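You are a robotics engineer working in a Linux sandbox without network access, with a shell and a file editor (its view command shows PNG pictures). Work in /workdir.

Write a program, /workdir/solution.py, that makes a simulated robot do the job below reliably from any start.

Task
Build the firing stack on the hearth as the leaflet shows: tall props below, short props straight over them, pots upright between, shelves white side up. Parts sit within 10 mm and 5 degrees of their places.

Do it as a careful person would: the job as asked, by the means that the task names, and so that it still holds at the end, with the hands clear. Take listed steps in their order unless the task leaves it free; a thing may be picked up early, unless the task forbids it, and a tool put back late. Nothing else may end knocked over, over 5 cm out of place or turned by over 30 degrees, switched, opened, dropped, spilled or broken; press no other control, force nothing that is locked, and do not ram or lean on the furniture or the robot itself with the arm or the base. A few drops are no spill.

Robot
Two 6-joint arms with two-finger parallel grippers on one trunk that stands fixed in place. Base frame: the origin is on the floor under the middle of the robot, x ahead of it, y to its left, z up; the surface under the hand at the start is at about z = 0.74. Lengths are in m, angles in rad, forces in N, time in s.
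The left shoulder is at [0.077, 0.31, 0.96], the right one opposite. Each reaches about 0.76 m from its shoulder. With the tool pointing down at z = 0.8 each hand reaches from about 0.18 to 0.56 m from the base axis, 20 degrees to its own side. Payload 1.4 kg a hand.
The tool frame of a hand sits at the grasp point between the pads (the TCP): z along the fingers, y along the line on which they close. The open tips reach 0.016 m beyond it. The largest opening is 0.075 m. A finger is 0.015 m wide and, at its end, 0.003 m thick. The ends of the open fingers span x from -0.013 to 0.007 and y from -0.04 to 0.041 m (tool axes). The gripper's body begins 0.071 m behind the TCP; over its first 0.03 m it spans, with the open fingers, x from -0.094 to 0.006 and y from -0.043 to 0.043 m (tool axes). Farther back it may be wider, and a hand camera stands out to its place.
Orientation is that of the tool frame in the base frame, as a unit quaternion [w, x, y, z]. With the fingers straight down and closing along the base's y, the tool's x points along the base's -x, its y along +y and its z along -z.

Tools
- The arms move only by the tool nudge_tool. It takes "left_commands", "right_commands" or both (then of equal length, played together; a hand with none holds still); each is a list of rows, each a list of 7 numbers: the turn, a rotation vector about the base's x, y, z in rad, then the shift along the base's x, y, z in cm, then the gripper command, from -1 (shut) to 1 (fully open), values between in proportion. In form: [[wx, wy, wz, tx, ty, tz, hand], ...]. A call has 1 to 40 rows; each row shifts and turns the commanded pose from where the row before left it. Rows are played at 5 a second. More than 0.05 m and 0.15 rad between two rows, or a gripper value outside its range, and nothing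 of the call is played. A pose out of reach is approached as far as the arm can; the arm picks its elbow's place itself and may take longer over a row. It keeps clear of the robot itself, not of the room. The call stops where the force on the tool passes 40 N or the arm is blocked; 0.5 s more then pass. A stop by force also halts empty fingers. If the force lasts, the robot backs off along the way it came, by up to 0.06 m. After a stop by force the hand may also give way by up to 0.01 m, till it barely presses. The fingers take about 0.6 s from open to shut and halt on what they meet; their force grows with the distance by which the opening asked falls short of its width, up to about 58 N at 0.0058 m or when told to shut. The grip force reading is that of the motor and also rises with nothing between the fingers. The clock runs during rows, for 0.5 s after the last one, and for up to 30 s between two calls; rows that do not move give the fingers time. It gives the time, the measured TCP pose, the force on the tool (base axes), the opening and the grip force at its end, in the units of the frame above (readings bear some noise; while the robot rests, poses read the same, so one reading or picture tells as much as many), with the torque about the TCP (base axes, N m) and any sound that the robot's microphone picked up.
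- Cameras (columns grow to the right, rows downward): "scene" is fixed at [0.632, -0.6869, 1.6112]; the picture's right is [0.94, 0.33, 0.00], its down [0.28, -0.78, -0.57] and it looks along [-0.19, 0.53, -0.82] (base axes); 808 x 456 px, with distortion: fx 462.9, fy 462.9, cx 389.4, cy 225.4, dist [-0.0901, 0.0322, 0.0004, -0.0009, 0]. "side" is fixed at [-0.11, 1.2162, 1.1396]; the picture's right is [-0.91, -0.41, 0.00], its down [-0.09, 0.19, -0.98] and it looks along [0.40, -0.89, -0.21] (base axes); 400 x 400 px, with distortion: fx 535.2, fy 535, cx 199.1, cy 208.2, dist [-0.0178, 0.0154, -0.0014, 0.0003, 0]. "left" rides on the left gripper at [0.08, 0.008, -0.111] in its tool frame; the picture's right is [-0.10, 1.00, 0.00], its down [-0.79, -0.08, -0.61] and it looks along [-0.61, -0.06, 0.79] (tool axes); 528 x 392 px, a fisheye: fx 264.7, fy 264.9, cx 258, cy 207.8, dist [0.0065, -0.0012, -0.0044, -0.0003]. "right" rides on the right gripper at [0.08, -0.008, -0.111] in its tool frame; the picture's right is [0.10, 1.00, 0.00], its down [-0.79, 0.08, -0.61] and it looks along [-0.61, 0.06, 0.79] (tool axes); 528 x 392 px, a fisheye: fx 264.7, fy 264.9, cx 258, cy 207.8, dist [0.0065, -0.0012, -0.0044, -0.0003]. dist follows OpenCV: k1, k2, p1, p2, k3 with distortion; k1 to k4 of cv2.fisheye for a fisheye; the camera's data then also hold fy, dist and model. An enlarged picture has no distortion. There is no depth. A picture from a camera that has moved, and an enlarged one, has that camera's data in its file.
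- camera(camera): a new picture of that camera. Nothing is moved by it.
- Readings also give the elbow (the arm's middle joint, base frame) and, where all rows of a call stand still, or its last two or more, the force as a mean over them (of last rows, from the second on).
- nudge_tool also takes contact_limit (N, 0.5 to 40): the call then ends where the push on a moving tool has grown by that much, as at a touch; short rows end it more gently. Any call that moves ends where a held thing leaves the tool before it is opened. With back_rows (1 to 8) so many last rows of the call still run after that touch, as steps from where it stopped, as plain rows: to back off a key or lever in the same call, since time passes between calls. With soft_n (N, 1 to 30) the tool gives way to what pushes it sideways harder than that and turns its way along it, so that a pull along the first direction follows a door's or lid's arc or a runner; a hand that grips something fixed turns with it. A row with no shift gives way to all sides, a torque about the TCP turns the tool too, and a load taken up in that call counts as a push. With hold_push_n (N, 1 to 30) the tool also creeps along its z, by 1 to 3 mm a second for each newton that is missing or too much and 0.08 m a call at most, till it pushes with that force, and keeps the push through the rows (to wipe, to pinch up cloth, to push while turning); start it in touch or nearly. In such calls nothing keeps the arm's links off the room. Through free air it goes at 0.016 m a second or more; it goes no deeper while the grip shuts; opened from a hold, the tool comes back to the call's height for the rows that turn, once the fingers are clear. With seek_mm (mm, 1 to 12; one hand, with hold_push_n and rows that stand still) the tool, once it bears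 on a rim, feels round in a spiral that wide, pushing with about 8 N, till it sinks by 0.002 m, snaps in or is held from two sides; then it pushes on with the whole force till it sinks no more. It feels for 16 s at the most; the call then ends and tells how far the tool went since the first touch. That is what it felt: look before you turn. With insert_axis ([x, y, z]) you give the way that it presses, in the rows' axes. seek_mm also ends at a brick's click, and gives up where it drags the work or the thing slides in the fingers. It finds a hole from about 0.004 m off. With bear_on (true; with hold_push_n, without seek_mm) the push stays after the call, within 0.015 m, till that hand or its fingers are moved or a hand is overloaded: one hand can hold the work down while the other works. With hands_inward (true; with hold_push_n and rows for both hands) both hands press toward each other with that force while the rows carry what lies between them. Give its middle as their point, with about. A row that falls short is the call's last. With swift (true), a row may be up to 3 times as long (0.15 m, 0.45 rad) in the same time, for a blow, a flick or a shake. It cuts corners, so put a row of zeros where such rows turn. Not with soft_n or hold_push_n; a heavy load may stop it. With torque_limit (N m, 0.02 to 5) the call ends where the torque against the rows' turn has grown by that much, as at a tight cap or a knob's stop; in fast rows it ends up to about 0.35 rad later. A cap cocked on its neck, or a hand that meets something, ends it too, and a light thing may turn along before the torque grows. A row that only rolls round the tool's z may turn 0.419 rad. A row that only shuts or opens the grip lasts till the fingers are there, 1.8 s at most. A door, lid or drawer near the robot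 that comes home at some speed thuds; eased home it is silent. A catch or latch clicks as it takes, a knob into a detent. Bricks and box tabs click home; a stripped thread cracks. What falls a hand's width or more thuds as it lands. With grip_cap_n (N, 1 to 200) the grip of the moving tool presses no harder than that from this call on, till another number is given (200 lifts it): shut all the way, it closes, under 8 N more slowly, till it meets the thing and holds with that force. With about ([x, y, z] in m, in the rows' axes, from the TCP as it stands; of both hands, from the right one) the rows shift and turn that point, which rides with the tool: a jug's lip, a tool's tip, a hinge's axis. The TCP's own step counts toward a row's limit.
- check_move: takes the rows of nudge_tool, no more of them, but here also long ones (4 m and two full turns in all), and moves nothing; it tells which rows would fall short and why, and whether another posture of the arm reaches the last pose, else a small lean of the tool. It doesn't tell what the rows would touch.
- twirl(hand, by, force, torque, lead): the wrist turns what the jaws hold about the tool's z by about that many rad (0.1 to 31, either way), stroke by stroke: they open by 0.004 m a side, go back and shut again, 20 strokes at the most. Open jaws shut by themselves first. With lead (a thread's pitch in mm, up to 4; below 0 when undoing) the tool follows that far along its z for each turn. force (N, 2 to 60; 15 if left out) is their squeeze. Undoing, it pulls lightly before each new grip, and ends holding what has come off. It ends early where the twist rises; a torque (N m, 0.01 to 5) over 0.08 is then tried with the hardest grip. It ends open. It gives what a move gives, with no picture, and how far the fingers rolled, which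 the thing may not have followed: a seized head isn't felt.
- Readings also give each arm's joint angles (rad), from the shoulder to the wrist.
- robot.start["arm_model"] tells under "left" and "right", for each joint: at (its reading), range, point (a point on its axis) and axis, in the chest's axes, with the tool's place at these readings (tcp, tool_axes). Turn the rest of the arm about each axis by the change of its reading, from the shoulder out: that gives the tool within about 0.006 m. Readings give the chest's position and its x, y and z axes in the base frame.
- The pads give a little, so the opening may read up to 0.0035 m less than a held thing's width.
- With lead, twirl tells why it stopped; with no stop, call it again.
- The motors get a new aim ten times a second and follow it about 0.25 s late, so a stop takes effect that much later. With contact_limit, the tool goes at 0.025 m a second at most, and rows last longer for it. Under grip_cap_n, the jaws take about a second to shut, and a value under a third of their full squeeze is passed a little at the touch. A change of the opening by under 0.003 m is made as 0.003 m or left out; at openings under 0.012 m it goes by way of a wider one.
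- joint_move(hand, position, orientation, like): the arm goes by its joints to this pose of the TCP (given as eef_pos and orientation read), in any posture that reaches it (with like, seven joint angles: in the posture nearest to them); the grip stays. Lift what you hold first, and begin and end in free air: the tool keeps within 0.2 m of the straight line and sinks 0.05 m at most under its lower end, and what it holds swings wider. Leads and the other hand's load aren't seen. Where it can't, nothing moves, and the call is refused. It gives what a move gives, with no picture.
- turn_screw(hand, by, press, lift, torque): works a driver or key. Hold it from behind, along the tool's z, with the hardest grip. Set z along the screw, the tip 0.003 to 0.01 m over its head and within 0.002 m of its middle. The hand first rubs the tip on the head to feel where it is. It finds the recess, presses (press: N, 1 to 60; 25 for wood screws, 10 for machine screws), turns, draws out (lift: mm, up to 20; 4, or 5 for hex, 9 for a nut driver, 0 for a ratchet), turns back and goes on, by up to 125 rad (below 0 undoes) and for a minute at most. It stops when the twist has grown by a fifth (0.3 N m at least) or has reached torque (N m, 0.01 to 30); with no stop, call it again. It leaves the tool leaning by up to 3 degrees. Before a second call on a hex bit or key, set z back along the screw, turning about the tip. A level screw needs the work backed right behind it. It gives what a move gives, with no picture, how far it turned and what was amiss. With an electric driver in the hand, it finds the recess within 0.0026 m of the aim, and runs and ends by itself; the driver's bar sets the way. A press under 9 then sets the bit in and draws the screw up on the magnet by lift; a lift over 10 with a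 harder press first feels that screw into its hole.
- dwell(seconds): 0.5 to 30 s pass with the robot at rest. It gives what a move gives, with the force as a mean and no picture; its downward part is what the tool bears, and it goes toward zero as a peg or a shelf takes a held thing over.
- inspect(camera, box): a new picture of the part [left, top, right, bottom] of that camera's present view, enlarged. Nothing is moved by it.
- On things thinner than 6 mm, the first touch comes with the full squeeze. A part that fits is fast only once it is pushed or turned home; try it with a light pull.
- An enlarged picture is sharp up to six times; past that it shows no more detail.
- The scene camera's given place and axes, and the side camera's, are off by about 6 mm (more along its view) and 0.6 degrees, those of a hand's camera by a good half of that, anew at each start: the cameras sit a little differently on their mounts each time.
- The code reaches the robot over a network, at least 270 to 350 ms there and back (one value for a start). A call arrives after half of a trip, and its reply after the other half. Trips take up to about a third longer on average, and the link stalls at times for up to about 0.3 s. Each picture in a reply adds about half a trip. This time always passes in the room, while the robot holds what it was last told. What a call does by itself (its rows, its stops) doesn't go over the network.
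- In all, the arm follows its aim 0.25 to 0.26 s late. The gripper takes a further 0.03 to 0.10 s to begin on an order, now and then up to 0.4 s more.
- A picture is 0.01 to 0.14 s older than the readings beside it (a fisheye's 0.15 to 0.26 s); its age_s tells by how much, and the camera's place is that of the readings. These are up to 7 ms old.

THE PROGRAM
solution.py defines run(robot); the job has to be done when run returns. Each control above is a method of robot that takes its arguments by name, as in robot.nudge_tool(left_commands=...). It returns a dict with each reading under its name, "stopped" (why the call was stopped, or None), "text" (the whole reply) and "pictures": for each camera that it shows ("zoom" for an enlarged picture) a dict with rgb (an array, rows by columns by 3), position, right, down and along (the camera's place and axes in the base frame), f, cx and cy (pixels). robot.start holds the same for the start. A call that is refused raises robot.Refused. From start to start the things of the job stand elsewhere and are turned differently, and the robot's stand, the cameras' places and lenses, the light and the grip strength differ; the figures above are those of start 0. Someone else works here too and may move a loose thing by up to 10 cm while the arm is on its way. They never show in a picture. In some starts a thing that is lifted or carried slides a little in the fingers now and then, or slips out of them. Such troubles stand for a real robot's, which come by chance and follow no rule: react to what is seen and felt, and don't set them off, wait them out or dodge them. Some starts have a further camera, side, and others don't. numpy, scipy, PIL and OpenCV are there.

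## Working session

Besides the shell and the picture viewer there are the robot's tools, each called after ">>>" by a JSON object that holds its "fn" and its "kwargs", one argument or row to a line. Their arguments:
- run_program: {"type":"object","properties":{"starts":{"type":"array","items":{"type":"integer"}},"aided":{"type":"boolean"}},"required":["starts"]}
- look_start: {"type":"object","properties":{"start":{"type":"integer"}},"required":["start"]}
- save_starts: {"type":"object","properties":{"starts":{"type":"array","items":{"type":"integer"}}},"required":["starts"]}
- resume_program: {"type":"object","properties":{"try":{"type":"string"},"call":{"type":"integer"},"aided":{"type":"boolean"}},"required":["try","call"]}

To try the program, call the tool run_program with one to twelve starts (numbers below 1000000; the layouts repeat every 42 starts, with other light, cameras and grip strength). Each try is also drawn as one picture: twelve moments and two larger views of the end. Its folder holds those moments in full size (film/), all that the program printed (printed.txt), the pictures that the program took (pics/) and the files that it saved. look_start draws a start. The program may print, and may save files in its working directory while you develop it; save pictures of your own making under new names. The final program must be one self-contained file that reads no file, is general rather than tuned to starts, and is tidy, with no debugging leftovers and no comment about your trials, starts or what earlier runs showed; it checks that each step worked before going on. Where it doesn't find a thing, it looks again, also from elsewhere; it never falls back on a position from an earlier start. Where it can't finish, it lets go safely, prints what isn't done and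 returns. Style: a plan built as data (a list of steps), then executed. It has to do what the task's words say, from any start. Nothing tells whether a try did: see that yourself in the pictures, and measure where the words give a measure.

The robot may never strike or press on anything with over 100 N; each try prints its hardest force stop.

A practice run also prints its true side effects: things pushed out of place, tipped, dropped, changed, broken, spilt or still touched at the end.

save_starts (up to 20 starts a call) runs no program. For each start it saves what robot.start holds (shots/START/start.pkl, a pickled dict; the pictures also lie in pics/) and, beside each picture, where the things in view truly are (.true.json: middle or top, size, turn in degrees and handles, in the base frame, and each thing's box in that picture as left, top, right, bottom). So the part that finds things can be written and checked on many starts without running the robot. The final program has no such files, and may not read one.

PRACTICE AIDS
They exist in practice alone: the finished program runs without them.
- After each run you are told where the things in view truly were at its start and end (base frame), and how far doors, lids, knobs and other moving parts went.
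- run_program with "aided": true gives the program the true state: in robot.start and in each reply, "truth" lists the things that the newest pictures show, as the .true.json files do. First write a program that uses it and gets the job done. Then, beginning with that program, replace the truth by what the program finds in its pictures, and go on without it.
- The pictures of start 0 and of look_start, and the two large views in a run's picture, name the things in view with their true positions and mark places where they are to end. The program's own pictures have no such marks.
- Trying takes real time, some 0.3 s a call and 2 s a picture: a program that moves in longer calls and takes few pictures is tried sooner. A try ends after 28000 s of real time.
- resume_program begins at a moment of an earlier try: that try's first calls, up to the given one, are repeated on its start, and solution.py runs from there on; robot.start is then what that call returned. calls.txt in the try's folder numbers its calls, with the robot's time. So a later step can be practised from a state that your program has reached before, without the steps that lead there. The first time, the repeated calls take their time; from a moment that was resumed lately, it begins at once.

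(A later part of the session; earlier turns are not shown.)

```bash
cd /workdir; cat src/c_see.py src/d_arm.py
```

```text
# ------------------------------------------------------------------------------------------ seeing

FIXED = np.zeros((6, 6))
LENS_FIELD = 1.03
SHADE_BLIND = np.eye(3) - 0.7 / 3       # counts a change of hue for more than a change of brightness


class Thing:
    """Something on the map: its kind, the pose of the middle of its foot, and that pose's covariance."""

    def __init__(self, kind, pose, cov=FIXED, shape=None):
        self.kind, self.pose, self.cov = kind, pose, cov
        self.shape = shape or SHAPES[kind]

    @property
    def position(self):
        return self.pose[:3, 3]

    @property
    def middle(self):
        return carry(self.pose, [[0, 0, self.shape.height / 2]])[0]


class View:
    """A picture with its lens, the believed pose of its camera, and what rides along with that camera."""

    def __init__(self, picture):
        self.image = cv2.GaussianBlur(np.asarray(picture["rgb"], np.float32), (0, 0), 0.6)
        self.size = np.array(self.image.shape[1::-1])
        axes = np.column_stack([picture[key] for key in ("right", "down", "along")])
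        self.given = frame(picture["position"], Rotation.from_matrix(axes).as_matrix())
        self.pose, self.cov, self.riders, self.blurs = self.given, FIXED, [], {}
        self.focal = np.array([picture["f"], picture.get("fy", picture["f"])], float)
        self.centre = np.array([picture["cx"], picture["cy"]], float)
        self.model, self.dist = picture.get("model"), picture.get("dist")
        self.enlarged = self.dist is None
        self.murk = 25 if self.enlarged else 8      # brightness below which changes count for less

    def project(self, points, pose=None):
        """Pixels of base points; far outside the picture for points behind the camera."""
        x, y, z = np.moveaxis(carry(inverse(self.pose if pose is None else pose), points), -1, 0)
        r, k = np.hypot(x, y) + 1e-12, self.dist
        angle = np.arctan2(r, z)
        if self.model == "fisheye":
            a2 = angle * angle
            scale = angle * (1 + a2 * (k[0] + a2 * (k[1] + a2 * (k[2] + a2 * k[3])))) / r
            u, v = x * scale, y * scale
        else:
            u, v = x / np.maximum(z, 1e-6), y / np.maximum(z, 1e-6)
            if k is not None:
                r2 = u * u + v * v
                scale = 1 + r2 * (k[0] + r2 * (k[1] + r2 * k[4]))
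                u, v = (u * scale + 2 * k[2] * u * v + k[3] * (r2 + 2 * u * u),
                        v * scale + 2 * k[3] * u * v + k[2] * (r2 + 2 * v * v))
        return np.where((angle < LENS_FIELD)[..., None], np.stack([u, v], -1) * self.focal + self.centre, -1e3)

    def shows(self, pixels, margin=3):
        return np.all((pixels > margin) & (pixels < self.size - 1 - margin), -1)

    def softened(self, width):
        """The logarithm of the picture, blurred for comparing colours that many pixels to each side of an edge."""
        if width not in self.blurs:
            logs = np.log(cv2.GaussianBlur(self.image, (0, 0), 0.5 * width) + self.murk)
            self.blurs[width] = logs @ SHADE_BLIND.astype(np.float32)
        return self.blurs[width]


def sample(image, pixels):
    """Bilinear values of an image at an array (n x m x 2) of pixels."""
    pixels = np.asarray(pixels, np.float32)
    return np.concatenate([cv2.remap(image, pixels[i:i + 30000], None, cv2.INTER_LINEAR,
                                     borderMode=cv2.BORDER_REPLICATE) for i in range(0, len(pixels), 30000)])


def cast(things, eye, rays):
    """Distance, colour and owner (index into things, or -1) of what each ray meets first."""
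    depth = np.full(len(rays), np.inf)
    colour, owner = np.zeros(len(rays), int), np.full(len(rays), -1)
    for index, thing in enumerate(things):
        to = thing.middle - eye
        near = np.flatnonzero(to @ to - np.maximum(rays @ to, 0) ** 2 < thing.shape.bound ** 2)
        if len(near):
            origin, local = carry(inverse(thing.pose), [eye])[0], rays[near] @ thing.pose[:3, :3]
            for part in thing.shape.parts:
                t, c = part.hit(origin, local)
                first = t < depth[near]
                depth[near[first]], colour[near[first]], owner[near[first]] = t[first], c[first], index
    return depth, colour, owner


class Outline:
    """The edges that the wanted things should show in a view, with the change of colour across each."""

    def __init__(self, view, things, wanted, spacing=4.0):
        scene = list(things) + [rider for rider in view.riders if rider not in things]
        eye = view.pose[:3, 3]
        points, tangents, owners = [np.zeros((0, 3))], [np.zeros((0, 3))], [np.zeros(0, int)]
        for thing in wanted:
            step = spacing * norm(thing.middle - eye) / view.focal[0]
            for part in thing.shape.parts:
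                p, t = part.edges(carry(inverse(thing.pose), [eye])[0], step)
                points.append(carry(thing.pose, p))
                tangents.append(t @ thing.pose[:3, :3].T)
                owners.append(np.full(len(p), scene.index(thing)))
        points, tangents, owners = (np.concatenate(a) for a in (points, tangents, owners))
        keep = view.shows(view.project(points))
        points, tangents, owners = points[keep], tangents[keep], owners[keep]

        rays, distance = unit(points - eye), norm(points - eye)
        across = unit(np.cross(rays, tangents)) / view.focal[0]
        (d0, c0, o0), (d1, c1, o1) = (cast(scene, eye, unit(rays + s * across)) for s in (-0.03, 0.03))
        keep = ((c0 != c1) | (o0 != o1)) & ((o0 == owners) | (o1 == owners))
        keep &= np.abs(np.minimum(d0, d1) - distance) < 4 * MM
        points, tangents, owners, rays, across, c0, c1 = (
            a[keep] for a in (points, tangents, owners, rays, across, c0, c1))
        wide0, wide1 = (cast(scene, eye, unit(rays + s * across))[1] for s in (-1.7, 1.7))
        contrast = (LOG_COLOURS[wide1] - LOG_COLOURS[wide0]) @ SHADE_BLIND

        pixels = view.project(points)
        along = unit(view.project(points + 1e-5 * tangents) - pixels)
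        normals = np.c_[-along[:, 1], along[:, 0]]
        normals *= np.sign(np.sum(normals * (view.project(points + 0.1 * across) - pixels), 1))[:, None]
        self.any_colour = view.enlarged
        keep = (norm(contrast) > 0.09) | self.any_colour & (wide0 != wide1)
        self.points, self.pixels, self.normals = points[keep], pixels[keep], normals[keep]
        self.contrast, self.clean = contrast[keep], ((wide0 == c0) & (wide1 == c1))[keep]
        self.owners = np.array([wanted.index(thing) if thing in wanted else -1 for thing in scene])[owners[keep]]

    def likeness(self, change):
        """How well changes of colour (n x m x 3) agree with the expected ones; about 1 for a good match."""
        if self.any_colour:
            return norm(change) / 0.16 - 0.15
        size, way = norm(self.contrast)[:, None], unit(self.contrast)[:, None]
        agreed = np.sum(change * way, -1)
        return (agreed - 0.5 * norm((change - agreed[..., None] * way) @ SHADE_BLIND)) / size

    def search(self, view, reach):
        """Offset (pixels, along the normal) of the best edge within reach of each point; nan if none."""
        offsets = np.arange(-reach - 1.5, reach + 1.51, 0.5)
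        strip = sample(view.image, self.pixels[:, None] + offsets[:, None] * self.normals[:, None])
        change = (strip[:, 4:] - strip[:, :-4]) / (strip.mean(1, keepdims=True) + view.murk) @ SHADE_BLIND
        score, offsets = self.likeness(change), offsets[2:-2]
        before, here, after = score[:, :-2], score[:, 1:-1], score[:, 2:]
        peaks = (here >= before) & (here > after) & (here > 0.15)
        merit = np.where(peaks, np.minimum(here, 0.7) * np.exp(-0.5 * (offsets[1:-1] / reach) ** 2), 0)
        rows, best = np.arange(len(score)), merit.argmax(1)
        a, b, c = before[rows, best], here[rows, best], after[rows, best]
        fine = 0.25 * (a - c) / np.minimum(a - 2 * b + c, -1e-9)
        return np.where(merit[rows, best] > 0, offsets[1:-1][best] + fine, np.nan)

    def match(self, view, pixels, width):
        """Mean agreement of the picture with the outline laid at each of several sets (m x n x 2) of pixels."""
        width = max(1.5, round(2 * width) / 2)
        logs = view.softened(width)
        pixels, side = np.swapaxes(pixels, 0, 1), width * self.normals[:, None]
        score = np.clip(self.likeness(sample(logs, pixels + side) - sample(logs, pixels - side)), -0.3, 0.8)
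        return np.mean(score * view.shows(pixels), 0)


def fit(views, things, wanted, reaches):
    """Move the cameras and the wanted things, within their covariances, till their edges lie on the pictures'.

    Returns for each view and thing the count of expected edge points and of those that were found, and
    the covariance of each camera and thing after the fit.
    """
    bodies = list(views) + list(wanted)
    priors = [body.pose for body in bodies]
    stiffness = [np.linalg.inv(body.cov + 1e-14 * np.eye(6)) for body in bodies]
    for reach in reaches:
        rows, misses, sigmas, tallies = [], [], [], []
        for v, view in enumerate(views):
            seen = [t for t in wanted if t in view.riders or not any(t in other.riders for other in views)]
            outline = Outline(view, things, seen)
            if not len(outline.points):
                continue
            miss = outline.search(view, reach)
            slope = np.stack([np.sum((view.project(outline.points + 1e-5 * axis) - outline.pixels)
                                     * outline.normals, 1) / 1e-5 for axis in np.eye(3)], 1)
            row, sigma = np.zeros((len(miss), 6 * len(bodies))), np.where(outline.clean, 0.5, 1.2)
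            for k, thing in enumerate(seen):
                own, at = outline.owners == k, 6 * bodies.index(thing)
                row[own, at:at + 6] = np.c_[slope[own], np.cross(outline.points[own] - thing.position, slope[own])]
                if thing not in view.riders:
                    lever = outline.points[own] - view.pose[:3, 3]
                    row[own, 6 * v:6 * v + 6] = -np.c_[slope[own], np.cross(lever, slope[own])]
                sigma[own] *= np.sqrt(1 + own.sum() / 40)
                tallies.append((view, thing, sum(map(len, misses)) + np.flatnonzero(own)))
            rows.append(row), misses.append(miss), sigmas.append(sigma)
        rows, misses = np.vstack(rows + [np.zeros((0, 6 * len(bodies)))]), np.concatenate(misses + [[]])
        sigmas, found = np.concatenate(sigmas + [[]]), np.isfinite(misses)
        misses = np.where(found, misses, 0)
        normal, pull = np.zeros((6 * len(bodies),) * 2), np.zeros(6 * len(bodies))
        for i, body in enumerate(bodies):
            normal[6 * i:6 * i + 6, 6 * i:6 * i + 6] = stiffness[i]
            pull[6 * i:6 * i + 6] = stiffness[i] @ difference(priors[i], body.pose)
        step = np.zeros(len(pull))
        for scale in np.geomspace(reach, max(0.2 * reach, 0.6), 5):
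            weight = found / (1 + ((misses - rows @ step) / scale) ** 2) ** 2 / sigmas ** 2
            information = normal + rows.T @ (weight[:, None] * rows)
            step = np.linalg.solve(information, pull + rows.T @ (weight * misses))
        for i, body in reversed(list(enumerate(bodies))):
            moved = nudged(body.pose, step[6 * i:6 * i + 6])
            if body in views:
                ride = moved @ inverse(body.pose)
                for rider in body.riders:
                    rider.pose = ride @ rider.pose
                    if rider in wanted:
                        priors[bodies.index(rider)] = ride @ priors[bodies.index(rider)]
            body.pose = moved
    good = found & (np.abs(misses - rows @ step) < 1.3)
    support = {(view, thing): (len(own), int(good[own].sum())) for view, thing, own in tallies}
    cov = np.linalg.inv(information)
    return support, {body: cov[6 * i:6 * i + 6, 6 * i:6 * i + 6] for i, body in enumerate(bodies)}


def align(view, things, wanted, pivot, span, step):
    """Turn the camera about the pivot, by up to span about each axis, to where the outline matches best."""
    outline = Outline(view, things, wanted, spacing=7.0)
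    if not len(outline.points):
        return
    ticks = np.arange(-round(span / step), round(span / step) + 1) * step
    spins = np.array([s for s in itertools.product(ticks, repeat=3) if norm(np.array(s)) < 1.15 * span])
    rides = frame(pivot, turn(spins)) @ frame(-pivot)
    score = outline.match(view, view.project(outline.points, rides @ view.pose), 0.55 * step * view.focal[0])
    ride = rides[score.argmax()]
    for body in [view] + view.riders:
        body.pose = ride @ body.pose


def track_load(view, things, part, tool):
    """Fit the held part to an enlarged view, allowing for a slide or swing between the pads.  True if it is seen."""
    def in_base(steps):
        return tool @ frame(steps[..., :3], turn(steps[..., 3:])) @ inverse(tool)

    believed = part.pose
    outline = Outline(view, things, [part], spacing=9.0)
    slides = np.array([(x * MM, 0, z * MM, 0, swing * DEG, 0) for x in range(-16, 17, 2)
                       for z in range(-8, 25, 2) for swing in range(-24, 25, 4)])
    guesses = [believed]
    if len(outline.points):
        scores = outline.match(view, view.project(carry(in_base(slides), outline.points)), 3.5)
        for _ in range(4):
            best = slides[scores.argmax()]
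            guesses.append(in_base(best) @ believed)
            scores[norm((slides - best) * (1, 1, 1, 0, 0.03, 0)) < 6 * MM] = -1
    lever = np.cross(tool[:3, :3].T, believed[:3, 3] - tool[:3, 3]).T
    slack = np.block([[tool[:3, :3], lever], [np.zeros((3, 3)), tool[:3, :3]]])
    part.cov = slack @ spread(2 * MM, 0.5 * MM, 2 * MM, 1 * DEG, 2.5 * DEG, 1 * DEG) @ slack.T
    cov, view.cov, results = view.cov, FIXED, []
    for part.pose in guesses:
        expected, found = tally(fit([view], things, [part], [8, 5, 3, 2])[0], [part])
        results.append((found / (expected + 10) + 0.04 * (not results), part.pose))
    share, pose = max(results, key=lambda result: result[0])
    view.cov, part.cov, part.pose = cov, FIXED, pose if share > 0.45 else believed
    track_load.results = results
    return share > 0.45


# -------------------------------------------------------------------------------------- kinematics
# Joints are kept in one form for both arms: heading, shoulder, elbow, wrist pitch, wrist yaw, roll.

UPPER_ARM, FOREARM, FOREARM_BEND, WRIST, SHOULDER_OFFSET = 0.264, 0.2523, 0.2402, 0.074, 0.02
TOOL_OFFSET = np.array([0.044, 0.0, 0.1663])
TOOL_DOWN = np.diag([-1.0, 1.0, -1.0])
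JOINT_LOW = np.array([-2.0, -1.536, 0.5, -1.536, -1.536, -2.059])
JOINT_HIGH = np.array([2.0, 2.059, 3.054, 1.536, 1.536, 2.059])


def side_of(hand):
    return 1 if hand == "left" else -1


def shoulder_of(hand):
    return np.array([0.06, 0.3 * side_of(hand), 0.96])


def joints_from(reading, hand):
    q, side = reading[hand + "_joint angles"], side_of(hand)
    return np.array([-side * q[0], q[1], q[3], q[4], side * (q[5] - np.pi / 2), side * q[6]])


def tool_axes(yaw, pitch, roll=0.0):
    """The tool pointing down, then leant forward by pitch and headed to yaw; the camera trails it."""
    angles = np.stack(np.broadcast_arrays(yaw, -np.asarray(pitch), roll), -1)
    return Rotation.from_euler("ZYX", angles.reshape(-1, 3)).as_matrix().reshape(angles.shape + (3,)) @ TOOL_DOWN


def forward(hand, joints):
    """The tool's pose, and the places of shoulder, elbow, wrist pitch joint and wrist centre."""
    heading, shoulder, elbow, pitch, yaw, roll = np.moveaxis(np.asarray(joints), -1, 0)
    out = np.stack([np.cos(heading), np.sin(heading), 0 * heading], -1)
    places = [shoulder_of(hand) + SHOULDER_OFFSET * out]
    for length, angle in ((UPPER_ARM, shoulder), (FOREARM, shoulder + elbow - FOREARM_BEND),
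                          (WRIST, shoulder + elbow + pitch)):
        places.append(places[-1] + length * (np.sin(angle)[..., None] * out + np.cos(angle)[..., None] * UP))
    axes = tool_axes(heading, np.pi - shoulder - elbow - pitch, yaw) @ upright(0 * out, -roll)[..., :3, :3]
    return frame(places[-1] + axes @ TOOL_OFFSET, axes), np.stack(places, -2)


def solve(hand, pose):
    """Joints for a tool pose.  Where it is out of reach they lie beyond their limits."""
    axes = pose[..., :3, :3]
    centre = pose[..., :3, 3] - axes @ TOOL_OFFSET - shoulder_of(hand)
    heading = np.arctan2(centre[..., 1], centre[..., 0])
    local = upright(0 * centre, -heading)[..., :3, :3] @ axes
    lean = np.arctan2(local[..., 0, 2], local[..., 2, 2]) % (2 * np.pi)
    yaw = np.arcsin(np.clip(local[..., 1, 2], -1, 1))
    roll = np.arctan2(-local[..., 1, 0], local[..., 1, 1])
    out = norm(centre[..., :2]) - SHOULDER_OFFSET - WRIST * np.sin(lean)
    up = centre[..., 2] - WRIST * np.cos(lean)
    cosine = (out ** 2 + up ** 2 - UPPER_ARM ** 2 - FOREARM ** 2) / (2 * UPPER_ARM * FOREARM)
    bend = np.arccos(np.clip(cosine, -1, 1))
    shoulder = np.arctan2(out, up) - np.arctan2(FOREARM * np.sin(bend), UPPER_ARM + FOREARM * np.cos(bend))
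    elbow = bend + FOREARM_BEND
    return np.stack([heading, shoulder, elbow, lean - shoulder - elbow, yaw, roll], -1)


def room(joints):
    """How far the joints are from their nearest limit; the elbow's counts less, as it fades near full stretch."""
    return np.minimum((joints - JOINT_LOW) * [1, 1, 0.5, 1, 1, 1], JOINT_HIGH - joints).min(-1)


def levers(joints):
    """The lever (m) by which the hand's weight pulls on each joint."""
    _, shoulder, elbow, pitch, yaw, _ = np.moveaxis(joints, -1, 0)
    lean, hand = shoulder + elbow + pitch, 0.07
    on_pitch = (WRIST + hand * np.cos(yaw)) * np.sin(lean)
    on_elbow = on_pitch + FOREARM * np.sin(shoulder + elbow - FOREARM_BEND)
    on_shoulder = on_elbow + UPPER_ARM * np.sin(shoulder)
    return np.stack([0 * yaw, on_shoulder, on_elbow, on_pitch, hand * np.cos(lean) * np.sin(yaw), 0 * yaw], -1)
```

```bash
cd /workdir; cat src/e_motion.py src/f_map.py
```

```text
# ------------------------------------------------------------------------------------------ moving

class Trouble(Exception):
    """Something did not work this time; the step may be tried again."""


# What the readings leave out: joint offsets, give under load (rad per m of lever), the arm's stand, its camera's seat.
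ERROR_MEAN = np.r_[np.zeros(6), (0, 0.03, 0, 0.06, 0.14, 0), np.zeros(12)]
ERROR_SPREAD = np.r_[np.array([0.7, 0.7, 0.7, 3.5, 2.5, 3.5]) * DEG, (0, 0.01, 0.02, 0.03, 0.06, 0),
                     (0.02, 0.02, 0.015), np.array([0.5, 0.8, 2.0]) * DEG, (0.003, 0.004, 0.006), [0.4 * DEG] * 3]
ERROR_DRIFT = np.r_[(0.002, 0.001, 0.001, 0.002, 0.002, 0.003), np.zeros(18)]
CAMERA_NOISE = spread(*[0.3 * MM] * 3, *[0.05 * DEG] * 3)


class Arm:
    """One arm: where its fingers truly are, as learnt from its camera, and the calls that move them."""

    def __init__(self, robot, hand):
        self.robot, self.hand = robot, hand
        self.read(robot.start)
        self.opening, self.held, self.in_hand, self.mounts = FULL_OPENING, None, None, []
        self.grip, self.lost = 0.0, None
        read_pose = forward(hand, self.joints)[0]
        self.bracket = self.mount = inverse(read_pose) @ View(robot.start["pictures"][hand]).given
        self.errors, self.doubt = ERROR_MEAN, spread(*ERROR_SPREAD)
        self.learn(read_pose, spread(*[8 * MM] * 3, 1, 1, 1), inverse(self.bracket))

    def read(self, reply):
        self.joints, self.width = joints_from(reply, self.hand), reply[self.hand + "_width"]
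        self.stopped = reply.get("stopped")
        return reply

    def camera_at(self, joints, errors):
        offsets, give, stand, seat = np.split(errors, 4, -1)
        flange = forward(self.hand, joints + offsets + give * levers(joints))[0]
        return nudged(np.eye(4), stand) @ flange @ self.bracket @ nudged(np.eye(4), seat)

    def tool_at(self, joints):
        return self.camera_at(joints, self.errors) @ inverse(self.mount)

    @property
    def tool(self):
        return self.tool_at(self.joints)

    def joints_for(self, pose):
        """The joint readings at which the tool is truly at this pose."""
        offsets, give, stand, seat = np.split(self.errors, 4)
        back = self.mount @ inverse(self.bracket @ nudged(np.eye(4), seat))
        bent = solve(self.hand, inverse(nudged(np.eye(4), stand)) @ pose @ back)
        return bent - offsets - give * levers(bent - offsets - give * levers(bent - offsets))

    def linear(self, errors, ahead=np.eye(4)):
        """The camera's pose under these errors, and how it changes with each of them."""
        poses = self.camera_at(self.joints, errors + 1e-6 * np.eye(25, 24, -1)) @ ahead
        return poses[0], difference(poses[1:], poses[0]).T / 1e-6

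    def learn(self, pose, cov, ahead=np.eye(4)):
        """Kalman update of the errors from a measured pose of the camera, or of a frame ahead of it."""
        errors = self.errors
        for _ in range(3):
            expected, slope = self.linear(errors, ahead)
            gain = self.doubt @ slope.T @ np.linalg.inv(slope @ self.doubt @ slope.T + cov + CAMERA_NOISE)
            errors = self.errors + gain @ (difference(pose, expected) + slope @ (errors - self.errors))
        self.errors, self.doubt = errors, self.doubt - gain @ slope @ self.doubt

    def view(self):
        """A new picture, with the camera where the arm's model expects it."""
        view = View(self.robot.camera(camera=self.hand)["pictures"][self.hand])
        self.doubt = self.doubt + spread(*ERROR_DRIFT)
        view.pose, slope = self.linear(self.errors)
        view.cov = 4 * (slope @ self.doubt @ slope.T + CAMERA_NOISE)
        view.riders = [Thing("hand", self.tool, shape=hand_shape(self.width))]
        if self.held:
            self.held.pose = self.tool @ self.in_hand
            view.riders.append(self.held)
        return view

    def measure_fingers(self, view):
        """Find the open fingers in a picture, which tells how the camera sits on this hand."""
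        hand = view.riders[0]
        fingers = Thing("hand", view.pose @ inverse(self.mount), spread(*[5 * MM] * 3, *[0.3 * DEG] * 3),
                        hand_shape(self.width, whole=False))
        cov, view.cov, view.riders = view.cov, FIXED, [fingers]
        if borne_out(fit([view], [], [fingers], [10, 8, 5, 3, 2])[0], [fingers], 0.3, 40):
            self.mounts.append(difference(inverse(fingers.pose) @ view.pose, self.bracket))
            self.mount = nudged(self.bracket, np.median(self.mounts, 0))
        hand.pose, view.cov, view.riders = view.pose @ inverse(self.mount), cov, [hand]

    def play(self, steps, **options):
        """Play steps of the tool, then rest a moment.  True unless the robot stopped the move."""
        grip = -1.0 if self.held else 2 * self.opening / FULL_OPENING - 1
        rows = [[*step[3:], *step[:3] * 100, grip] for step in np.vstack([steps, np.zeros(6)])]
        for first in range(0, len(rows), 40):
            commands = {self.hand + "_commands": np.array(rows[first:first + 40]).tolist()}
            self.read(self.robot.nudge_tool(**commands, **options))
            if self.held and self.width < self.grip - 6 * MM:
                self.held.pose, self.lost, self.held = self.tool @ self.in_hand, self.held, None
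                raise Trouble(f"the {self.lost.kind} slipped out of the {self.hand} hand")
            if self.stopped:
                return False
        return True

    def follow(self, *legs, stride=0.045, **options):
        """Follow legs, each a run of joint readings, easing in and out of each."""
        stride, spin = (min(stride, 0.03), 0.11) if self.held else (stride, 0.14)
        marks = [self.joints[None]]
        for leg in legs:
            leg = np.vstack([marks[-1][-1], leg])
            poses = forward(self.hand, leg)[0]
            steps = difference(poses[1:], poses[:-1])
            effort = np.r_[0, np.cumsum(np.maximum(norm(steps[:, :3]) / stride, norm(steps[:, 3:]) / spin))]
            time = np.linspace(0, 1, int(1.6 * effort[-1]) + 2)[1:]
            marks.append(np.column_stack([np.interp(effort[-1] * time ** 2 * (3 - 2 * time), effort, q) for q in leg.T]))
        poses = forward(self.hand, np.vstack(marks))[0]
        return self.play(difference(poses[1:], poses[:-1]), **options)

    def glide(self, goal, stride=0.02, **options):
        """Move the tool straight to a pose."""
        way = np.linspace(0, 1, 9)[1:, None] * difference(goal, self.tool)
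        joints = self.joints_for(nudged(self.tool, way))
        if room(joints[-1]) < -0.02:
            raise Trouble("the arm does not reach there")
        return self.follow(joints, stride=stride, **options)

    def settle(self, goal, across, upright_within=2.5 * MM):
        """Work off what the joints' friction leaves, till the tool is that near to the goal."""
        for _ in range(6):
            miss = difference(goal, self.tool)
            if norm(miss[:2]) < across and abs(miss[2]) < upright_within and norm(miss[3:]) < 1.2 * DEG:
                break
            self.glide(nudged(self.tool, 0.8 * miss))

    def open(self, opening):
        self.opening, self.held = min(opening, FULL_OPENING), None
        self.play(np.zeros((1, 6)))

    def shut(self, part, force):
        self.held, self.grip = part, 0.0
        self.play(np.zeros((3, 6)), grip_cap_n=force)
        self.grip = self.width


# ----------------------------------------------------------------------------------------- the map

BENCH_FRONT, BENCH_BACK, BENCH_SIDE = -0.20, 0.32, 0.64     # where parts may stand, from the hearth's middle
BATTEN = 14 * MM                                            # a loose shelf lies on a batten this high
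STOCK = {"shelf": 2, "tall prop": 3, "short prop": 3, "beaker": 3, "bowl": 3, "vase": 1, "cone pack": 1}


def is_round(kind):
    return kind not in ("cone pack", "hearth", "leaflet")


def standing(kind, shift, yaw=0.15):
    """The covariance of a thing that stands flat at a known height."""
    return spread(shift, shift, 0, 0, 0, 0 if is_round(kind) else yaw)


def lattice(xs, ys, step):
    x, y = np.meshgrid(np.arange(xs[0], xs[1] + 1e-9, step), np.arange(ys[0], ys[1] + 1e-9, step))
    return np.c_[x.ravel(), y.ravel(), 0 * x.ravel()]


def stances(kind):
    """The poses, over the origin, in which a kind may stand on the bench."""
    yaws = {"cone pack": range(0, 360, 15), "hearth": range(-60, 60, 10), "leaflet": range(-21, 22, 3)}.get(kind, [0])
    return upright([0, 0, TABLE + BATTEN * (kind == "shelf")], np.array(yaws) * DEG)


def scan(view, kind, stance, spots, step):
    """How well the picture shows that kind, in that stance, at each of the spots."""
    scores = np.zeros(len(spots))
    tiles = np.unique(np.floor(spots[:, :2] / 0.1), axis=0, return_inverse=True)[1].ravel()
    for tile in range(tiles.max(initial=-1) + 1):
        inside = np.flatnonzero(tiles == tile)
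        middle = spots[inside].mean(0)
        probe = Thing(kind, shifted(stance, middle))
        outline = Outline(view, [probe], [probe], spacing=np.clip(250 * probe.shape.bound, 7, 14))
        if len(outline.points) >= 10:
            pixels = view.project(outline.points + (spots[inside] - middle)[:, None])
            width = 0.55 * step * view.focal[0] / norm(probe.middle - view.pose[:3, 3])
            scores[inside] = outline.match(view, pixels, width)
    return scores


def sightings(view, kind, poses, spots, step, count):
    """The best few separate guesses at where a thing of that kind is, over the given poses and spots."""
    scores = np.array([scan(view, kind, pose, spots, step) for pose in poses])
    guesses = []
    while len(guesses) < count and scores.max(initial=0) > 0.2:
        stance, spot = np.unravel_index(scores.argmax(), scores.shape)
        guesses.append(Thing(kind, shifted(poses[stance], spots[spot]), standing(kind, 1.5 * step)))
        scores[:, norm(spots - spots[spot]) < SHAPES[kind].radius] = 0
    return guesses


def tally(support, things):
    """Expected and found edge points of some things, over all the views of a fit."""
    return np.sum([(0, 0)] + [counts for (_, thing), counts in support.items() if thing in things], 0)


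def borne_out(support, things, share=0.55, least=14):
    expected, found = tally(support, things)
    return found >= max(least, share * expected)


class Bench:
    """The map of the hearth, the leaflet and the parts, kept up to date from pictures."""

    def __init__(self):
        self.things, self.hearth = [], None

    def of_kind(self, kind):
        return [thing for thing in self.things if thing.kind == kind]

    def in_sight(self, view):
        return [thing for thing in self.things if thing.kind != "leaflet"
                and norm(thing.middle - view.pose[:3, 3]) < 0.55 and view.shows(view.project([thing.middle]), -60)[0]]

    def register(self, view, arm):
        """Fit the view, and the things that it shows, to each other, and let the arm learn from it."""
        wanted, prior = self.in_sight(view), view.pose
        riders = [rider for rider in view.riders if rider.cov is not FIXED]
        before = {thing: thing.pose for thing in wanted + view.riders}
        doubt = np.sqrt(np.diag(view.cov)[3:].max())
        for span in (0, 3 * DEG) if doubt < 1.5 * DEG else (min(2 * doubt, 10 * DEG),):
            if span:
                align(view, self.things, wanted, arm.tool[:3, 3], span, span / 8)
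            support, covs = fit([view], self.things, wanted + riders, [9, 6, 3, 2, 2] if span else [6, 3, 2])
            if borne_out(support, wanted, 0.4, 30):
                arm.learn(view.pose, covs[view])
                break
            view.pose = prior
            for thing, pose in before.items():
                thing.pose = pose
        else:
            support = {}
        for thing in wanted:
            if borne_out(support, [thing]) and thing is not self.hearth:
                thing.cov = covs[thing] + standing(thing.kind, 0.3 * MM, 0.3 * DEG)
            else:
                thing.pose = before[thing]
        view.cov = FIXED
        return support

    def find_hearth(self, view, arm):
        """Search a view of a still uncorrected camera for the hearth, trying it at several tilts."""
        prior, pivot, tries = view.pose, arm.tool[:3, 3], []
        spots = lattice((0.3, 0.7), (-0.22, 0.22), 0.01)
        for spin in itertools.product((0, -4 * DEG, 4 * DEG), (0, -4 * DEG, 4 * DEG), [0]):
            view.pose = frame(pivot, turn(spin)) @ frame(-pivot) @ prior
            for guess in sightings(view, "hearth", [upright([0, 0, TABLE])], spots, 0.01, 1):
                fit([view], [guess], [guess], [10, 7, 4])
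                near = guess.position * [1, 1, 0] + lattice((-0.002, 0.002), (-0.002, 0.002), 0.002)
                for hearth in sightings(view, "hearth", stances("hearth"), near, 0.004, 1):
                    hearth.cov = standing("hearth", 0.02, 1 * DEG)
                    support, _ = fit([view], [hearth], [hearth], [6, 4, 2, 2])
                    if borne_out(support, [hearth], 0.6, 120):
                        tries.append((tally(support, [hearth])[1], hearth, view.pose))
        if tries:
            _, self.hearth, view.pose = max(tries, key=lambda entry: entry[0])
            self.hearth.cov = FIXED
            self.things.append(self.hearth)

    def free_spots(self, view, kind, step, near=None, within=0.14):
        """Spots on the bench that the view shows and where no known thing stands."""
        spots = lattice((BENCH_FRONT, BENCH_BACK), (-BENCH_SIDE, BENCH_SIDE), step) + self.hearth.position * [1, 1, 0]
        if near is not None:
            spots = spots[norm(spots[:, :2] - near[:2]) < within]
        eye, middles = view.pose[:3, 3], spots + (TABLE + SHAPES[kind].height / 2) * UP
        keep = view.shows(view.project(middles), 12) & (norm(middles - eye) < 0.5)
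        for thing in self.things:
            if thing.kind != "leaflet":
                keep &= norm(middles[:, :2] - thing.middle[:2]) > 0.8 * (thing.shape.radius + SHAPES[kind].radius)
        spots, middles = spots[keep], middles[keep]
        return spots[cast(self.things + view.riders, eye, unit(middles - eye))[0] > norm(middles - eye)]

    def discover(self, views, kinds, near=None):
        """Add to the map the things of these kinds that the first view shows and that all the views bear out."""
        guesses = []
        for kind in kinds:
            step = {"shelf": 8 * MM, "cone pack": 5 * MM}.get(kind, 4 * MM)
            spots = self.free_spots(views[0], kind, step, near)
            for guess in sightings(views[0], kind, stances(kind), spots, step, STOCK[kind] + 2):
                fit(views[:1], self.things + [guess], [guess], [4, 2])
                guess.cov = standing(kind, 3 * MM)
                support, covs = fit(views, self.things + [guess], [guess], [3, 2, 2])
                guess.cov = covs[guess] + standing(kind, 1 * MM, 1 * DEG)
                expected, found = tally(support, [guess])
                if borne_out(support, [guess], 0.55, 25):
                    guesses.append((found - 2 * (expected - found), guess))
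        added = []
        for _, guess in sorted(guesses, key=lambda entry: -entry[0]):
            if all(norm(guess.middle[:2] - thing.middle[:2]) > 0.8 * (guess.shape.radius + thing.shape.radius)
                   for thing in added) and borne_out(fit(views, self.things + [guess], [guess], [2])[0], [guess], 0.55, 25):
                added.append(guess)
                self.things.append(guess)
        return added

    def find_leaflet(self, view):
        spots = lattice((0.14, 0.32), (-0.2, 0.2), 0.012) + self.hearth.position * [1, 1, 0]
        for guess in sightings(view, "leaflet", stances("leaflet"), spots, 0.012, 1):
            if borne_out(fit([view], self.things + [guess], [guess], [9, 5, 3])[0], [guess], 0.4, 30):
                guess.cov = FIXED
                self.things.append(guess)

    def adjust(self, views):
        """Fit all the views and things together, and drop the things that they do not bear out."""
        parts = [thing for thing in self.things if thing.kind in STOCK]
        for part in parts:
            part.cov = standing(part.kind, 3 * MM)
        for view in views:
            view.cov = spread(*[3 * MM] * 3, *[0.5 * DEG] * 3)
        support, covs = fit(views, self.things, parts + [self.hearth], [3, 2, 2])
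        for view in views:
            view.cov = FIXED
        for part in parts:
            part.cov = covs[part] + standing(part.kind, 0.7 * MM, 1 * DEG)
        parts.sort(key=lambda part: -tally(support, [part]) @ (-2, 3))
        for i, part in enumerate(parts):
            if not borne_out(support, [part], 0.5, 25) or sum(p.kind == part.kind for p in parts[:i]) >= STOCK[part.kind]:
                self.things.remove(part)

    def lacking(self):
        return [kind for kind, count in STOCK.items() if len(self.of_kind(kind)) < count]
```

```bash
cd /workdir; cat src/g_plan.py
```

```text
# ---------------------------------------------------------------------------------------- planning

KILN = (0.36, -0.53, 0.15, 1.12)        # from the hearth's middle: x, y; then its radius and top
ROBOT_PLATE = Block(box((-100, 165), (-440, 440), (0, 855)), "hand")


LEAFLET_SPACE = Block([(x, y, z) for y in (-235, 235) for x, z in ((-4, 0), (154, 255), (250, 0))], "paper")


def finger_spheres():
    """Points on the faces of the shut fingers: place in the tool frame, radius, and the way that each opens."""
    points = []
    for z in (16.6, 12, 7, 2, -3, -9, -15, -22, -30, -39, -48, -58):
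        least, thick = (np.interp(-z, -FINGER[:, 0], FINGER[:, column]) for column in (1, 2))
        for part in np.linspace(0, 1, 2 + int((FINGER_EDGE - least) / (8 if z > -25 else 16))):
            x = FINGER_EDGE + part * (least - FINGER_EDGE)
            for y in [thick * (1 - 0.3 * part) + 0.5] + [0] * (part in (0, 1)):
                points += [(x * MM, side * y * MM, z * MM, 0, side) for side in (-1, 1)]
    return np.array(points)


def body_spheres():
    """The same for the rest of the hand: its body, the fingers' slides, the motors, the camera and its stalk."""
    spheres = [(x, y, -73, 21, 0) for x in (-79, -56, -32, -9) for y in (-28, 0, 28)]
    spheres += [(x, 9 * side, -73, 21, side) for x in (-79, -56, -32, -9) for side in (-1, 1)]
    spheres += [(-44, 0, -105, 36, 0), (-44, 0, -135, 36, 0), (-44, 0, -166, 55, 0)]
    spheres += [(88, y, -121, 22, 0) for y in (-8, 8)] + [(x, 0, -126, 13, 0) for x in (0, 16, 32, 48, 64)]
    return np.array(spheres) * [MM, MM, MM, MM, 1]


FINGER_SPHERES, BODY_SPHERES = finger_spheres(), body_spheres()


def resting(hand):
    """The joints at which an arm waits, turned away to its own side."""
    return np.array([0.9 * side_of(hand), 0.0, 1.7, 1.2, 0.0, 0.0])


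def load_spheres(arm):
    """Points on both ends of the part in the hand, in the tool frame."""
    if not arm.held:
        return np.zeros((0, 5))
    shape = arm.held.shape
    points = [polar(r, a, z) for z in (0, shape.height) for r in np.arange(shape.radius, 0, -0.03)
              for a in np.linspace(0, 2 * np.pi, 8 + int(r / 0.004), endpoint=False)]
    return np.c_[carry(arm.in_hand, points), np.zeros((len(points), 2))]


class Obstacles:
    """All that one arm has to keep clear of, as columns (x, y, radius, top) and convex blocks."""

    def __init__(self, bench, arm, but=(), stack_top=None):
        self.arm = arm
        self.columns = [(*shoulder_of(hand)[:2], 0.055, 1.0) for hand in HANDS] + [(-0.03, 0, 0.04, 2.0)]
        other = HANDS[arm.hand == "left"]
        self.columns += [(*place[:2], 0.08, place[2] + 0.08) for place in forward(other, resting(other))[1][1:]]
        self.blocks = [(np.eye(4), ROBOT_PLATE)]
        if bench.hearth:
            self.columns.append((*(bench.hearth.position[:2] + KILN[:2]), *KILN[2:]))
        if stack_top:
            self.columns.append((*bench.hearth.position[:2], SHAPES["shelf"].radius, stack_top))
        for thing in bench.things:
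            if thing.kind == "leaflet":
                self.blocks.append((inverse(thing.pose), LEAFLET_SPACE))
            elif thing not in but:
                axis = carry(thing.pose, np.outer((0, 0.5, 1), UP) * thing.shape.height)
                top = axis[:, 2].max() + thing.shape.radius * np.sin(tilt_of(thing.pose))
                spots = axis if norm(axis[2, :2] - axis[0, :2]) > 4 * MM else axis[1:2]
                self.columns += [(*spot[:2], thing.shape.radius, top) for spot in spots]

    def gap(self, joints, opening, floor=TABLE, finger_floor=0.0):
        """The least distance from the arm to anything, for each set of joints.

        Finger points below finger_floor count as being at that height: they are meant to go that low.
        """
        spheres = np.vstack([FINGER_SPHERES, BODY_SPHERES, load_spheres(self.arm)])
        slide = np.multiply.outer(opening / 2, np.outer(spheres[:, 4], (0, 1, 0)))
        points = carry(self.arm.tool_at(joints), spheres[:, :3] + slide)
        fingers = points[:, :len(FINGER_SPHERES), 2]
        np.maximum(fingers, finger_floor, out=fingers)
        _, elbow, wrist, _ = np.moveaxis(forward(self.arm.hand, joints)[1], 1, 0)
        points = np.hstack([points] + [(wrist + part * (elbow - wrist))[:, None] for part in (0, 0.25, 0.5)])
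        radii = np.r_[spheres[:, 3], 0.055, 0.045, 0.045]
        gaps = points[..., 2] - floor
        low, high = points.min((0, 1), initial=9), points.max((0, 1), initial=-9)
        for x, y, radius, top in self.columns:
            if norm(np.clip((x, y), low[:2], high[:2]) - (x, y)) < radius + 0.08 and top > low[2] - 0.08:
                aside, above = np.hypot(points[..., 0] - x, points[..., 1] - y) - radius, points[..., 2] - top
                gaps = np.minimum(gaps, np.hypot(np.maximum(aside, 0), np.maximum(above, 0))
                                  + np.minimum(np.maximum(aside, above), 0))
        for into, block in self.blocks:
            gaps = np.minimum(gaps, (carry(into, points) @ block.normals.T + block.offsets).max(-1))
        return (gaps - radii).min(-1, initial=1)

    def strain(self, poses, openings, foot, lift):
        """How awkward each tool pose is for taking or leaving a part whose foot is that high; inf if unfit."""
        flat, openings = poses.reshape(-1, 4, 4), np.broadcast_to(openings, poses.shape[:-2]).ravel()
        joints = self.arm.joints_for(flat)
        slack = np.minimum(room(joints), 0.03 + room(self.arm.joints_for(shifted(flat, lift * UP))))
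        usable, cost = slack > 0.03, np.full(len(flat), np.inf)
        gap = self.gap(joints[usable], openings[usable], finger_floor=foot + 0.02)
        cost[usable] = (np.where(gap > 2 * MM, (6 * MM / np.maximum(gap, MM)) ** 2, np.inf)
                        + (0.07 / slack[usable]) ** 2 + joints[usable] ** 2 @ (0.05, 0, 0, 0, 0.3, 0.1))
        return cost.reshape(poses.shape[:-2])

    def route(self, goal, opening):
        """Legs that go straight up, across, and straight down till just clear above the goal pose."""
        arm, heights = self.arm, np.outer(np.arange(0, 0.3, 0.01), UP)
        ups, downs = (arm.joints_for(shifted(pose, heights)) for pose in (arm.tool, goal))
        ups[0] = arm.joints
        ups = ups[:1 + np.argmin(np.r_[room(ups[1:]) > -0.01, False])]
        downs = downs[:np.argmin(np.r_[room(downs) > 0, False])]
        way = np.linspace(0, 1, 28)[:, None]
        bends = [np.array([0, -up, fold, up - fold - lean, 0, 0])
                 for up in (0, 0.12, 0.25, 0.45) for fold in (0, -0.25, 0.3) for lean in (0, 0.3)]
        for margin, floor in ((25 * MM, TABLE + 0.07), (20 * MM, TABLE), (12 * MM, TABLE), (5 * MM, TABLE)):
            starts, ends = (np.flatnonzero(self.gap(leg, opening, floor) > margin) for leg in (ups, downs))
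            options = sorted(itertools.product(starts[:12:3], ends[:12:3], bends),
                             key=lambda option: 0.04 * (option[0] + option[1]) + 1.5 * norm(option[2]))
            for i, j, bend in options:
                across = ups[i] + way * (downs[j] - ups[i]) + np.sin(np.pi * way) * bend
                across = np.clip(across, JOINT_LOW, JOINT_HIGH)
                if self.gap(across, opening, floor).min() > 0.8 * margin:
                    return [leg for leg in (ups[:i + 1], across, downs[ends[0]:j + 1][::-1]) if len(leg) > 1]
        raise Trouble("no free way for the arm")


@dataclass
class Grasp:
    pose: np.ndarray        # of the tool, in the part's frame
    width: float
    cost: float


# For each kind (mm): the heights of the finger tips over its foot, and the ways across it (yaw, offset, width).
ACROSS = {
    "tall prop": ((32, 46), [(0, 0, 24.9)]),
    "short prop": ((14, 24), [(0, 0, 24.9)]),
    "beaker": ((35, 43), [(0, 0, 45)]),
    "bowl": ((9, 16), [(0, 0, 48)]),
    "vase": ((6,), [(0, 0, 46)]),
    "cone pack": ((2.5,), [(0, 0, 20), (180, 0, 20), (90, 0, 44), (270, 0, 44)]),
    "shelf": ((1.5,), [(0, 53.5, 56), (0, -53.5, 56)]),
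}
FINGER_ROOM = 13 * MM                   # by this much the fingers open wider than the part


def grasps_for(kind):
    """Ways to hold an upright part.  A shelf is held across its ring, with one finger in the hole."""
    tips, ways = ACROSS[kind]
    pad = np.array([1, 0, 11] if tips[0] < 5 else [-3, 0, 4]) * MM
    corners = np.array([(FINGER_EDGE, 0, FINGER[0, 0]), (FINGER[0, 1], 0, FINGER[0, 0])]) * MM
    for tip, (yaw, offset, width), pitch in itertools.product(tips, ways, (0, 10, 20, 30, 36, 42, 47, 52, 57)):
        axes = tool_axes(yaw * DEG, pitch * DEG)
        position = np.array([0, offset * MM, 0]) - axes @ pad
        position[2] = tip * MM - (corners @ axes[2]).min()
        yield Grasp(frame(position, axes), width * MM, ((pitch - 15) / 35) ** 2 + 0.4 * tips.index(tip))


GRASPS = {kind: list(grasps_for(kind)) for kind in STOCK}
FULL_CIRCLE = np.arange(0, 360, 10) * DEG
SKEWS = np.arange(-30, 31, 10) * DEG    # closing fingers square up a cone pack that they meet this much askew


class Handlings:
    """The cost of each arm, grasp and turning of the part, for taking or leaving it at one pose."""

    def __init__(self, surroundings, kind, pose, taking, any_way_round=False):
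        grasps = GRASPS[kind]
        widths = np.array([[grasp.width] for grasp in grasps])
        self.turns, extra = FULL_CIRCLE, 0
        if not is_round(kind) and not any_way_round:
            self.turns = SKEWS if taking else np.zeros(1)
            extra = (self.turns / np.where(widths < 0.03, 15 * DEG, 3 * DEG)) ** 2
            widths = widths + 2 * SHAPES[kind].radius * np.abs(np.sin(self.turns))
        self.openings = np.broadcast_to(np.minimum(widths + FINGER_ROOM, FULL_OPENING), (len(grasps), len(self.turns)))
        tools = pose @ upright((0, 0, 0), self.turns) @ np.array([grasp.pose for grasp in grasps])[:, None]
        lift = 0.04 if taking else np.clip(0.93 - pose[2, 3], 0.04, 0.1)
        self.costs = np.array([each.strain(tools, self.openings, pose[2, 3], lift) for each in surroundings])
        self.costs += extra + np.array([[grasp.cost / 2] for grasp in grasps])
        self.pose, self.least = pose, self.costs.min(-1)


@dataclass
class Transfer:
    """One part taken and set down by one arm."""
    arm: Arm
    part: Thing
    grasp: Grasp
    turn: float             # of the grasp about the part's axis, when taking it
    opening: float
    end: np.ndarray         # the part's pose when set down, turned to suit the grasp

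    @staticmethod
    def best(arms, part, take, leave):
        a, g = np.unravel_index((take.least + leave.least).argmin(), take.least.shape)
        first, last = take.costs[a, g].argmin(), leave.costs[a, g].argmin()
        return Transfer(arms[a], part, GRASPS[part.kind][g], take.turns[first], take.openings[g, first],
                        leave.pose @ upright((0, 0, 0), leave.turns[last]))


def stopover(bench, arms, part, take, leave, now, later):
    """The best transfer to a free spot on the bench from which the part can later go to its place, and its cost."""
    spots = lattice((BENCH_FRONT + 0.05, 0.1), (-0.45, 0.45), 0.03) + bench.hearth.position
    others = [thing for thing in bench.things if thing is not part and thing.kind != "leaflet"]
    free = np.min([norm(spots[:, :2] - thing.middle[:2]) - thing.shape.radius for thing in others], 0)
    free -= part.shape.radius
    merit = np.minimum(free, 0.07) - 0.1 * norm(spots[:, :2] - (0.38, 0)) - 0.05 * norm(spots - part.position)
    merit[free < 0.02] = -np.inf
    best = (np.inf, None)
    for tried in range(14):
        if np.isinf(merit.max()) or best[0] < take.least.min() + leave.least.min() + 1 + 0.3 * tried:
            break
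        spot = spots[merit.argmax()]
        merit[norm(spots - spot) < 0.06] = -np.inf
        down, up = (Handlings(around, part.kind, frame(spot), around is later, True) for around in (now, later))
        first, second = ((end.least[..., None] + there.costs).min((0, 1)) for end, there in ((take, down), (leave, up)))
        total = first + (second.min() if is_round(part.kind) else second)
        if total.min() < best[0]:
            down.costs[..., np.arange(len(total)) != total.argmin()] = np.inf
            down.least = down.costs.min(-1)
            best = (total.min(), Transfer.best(arms, part, take, down))
    return best
```

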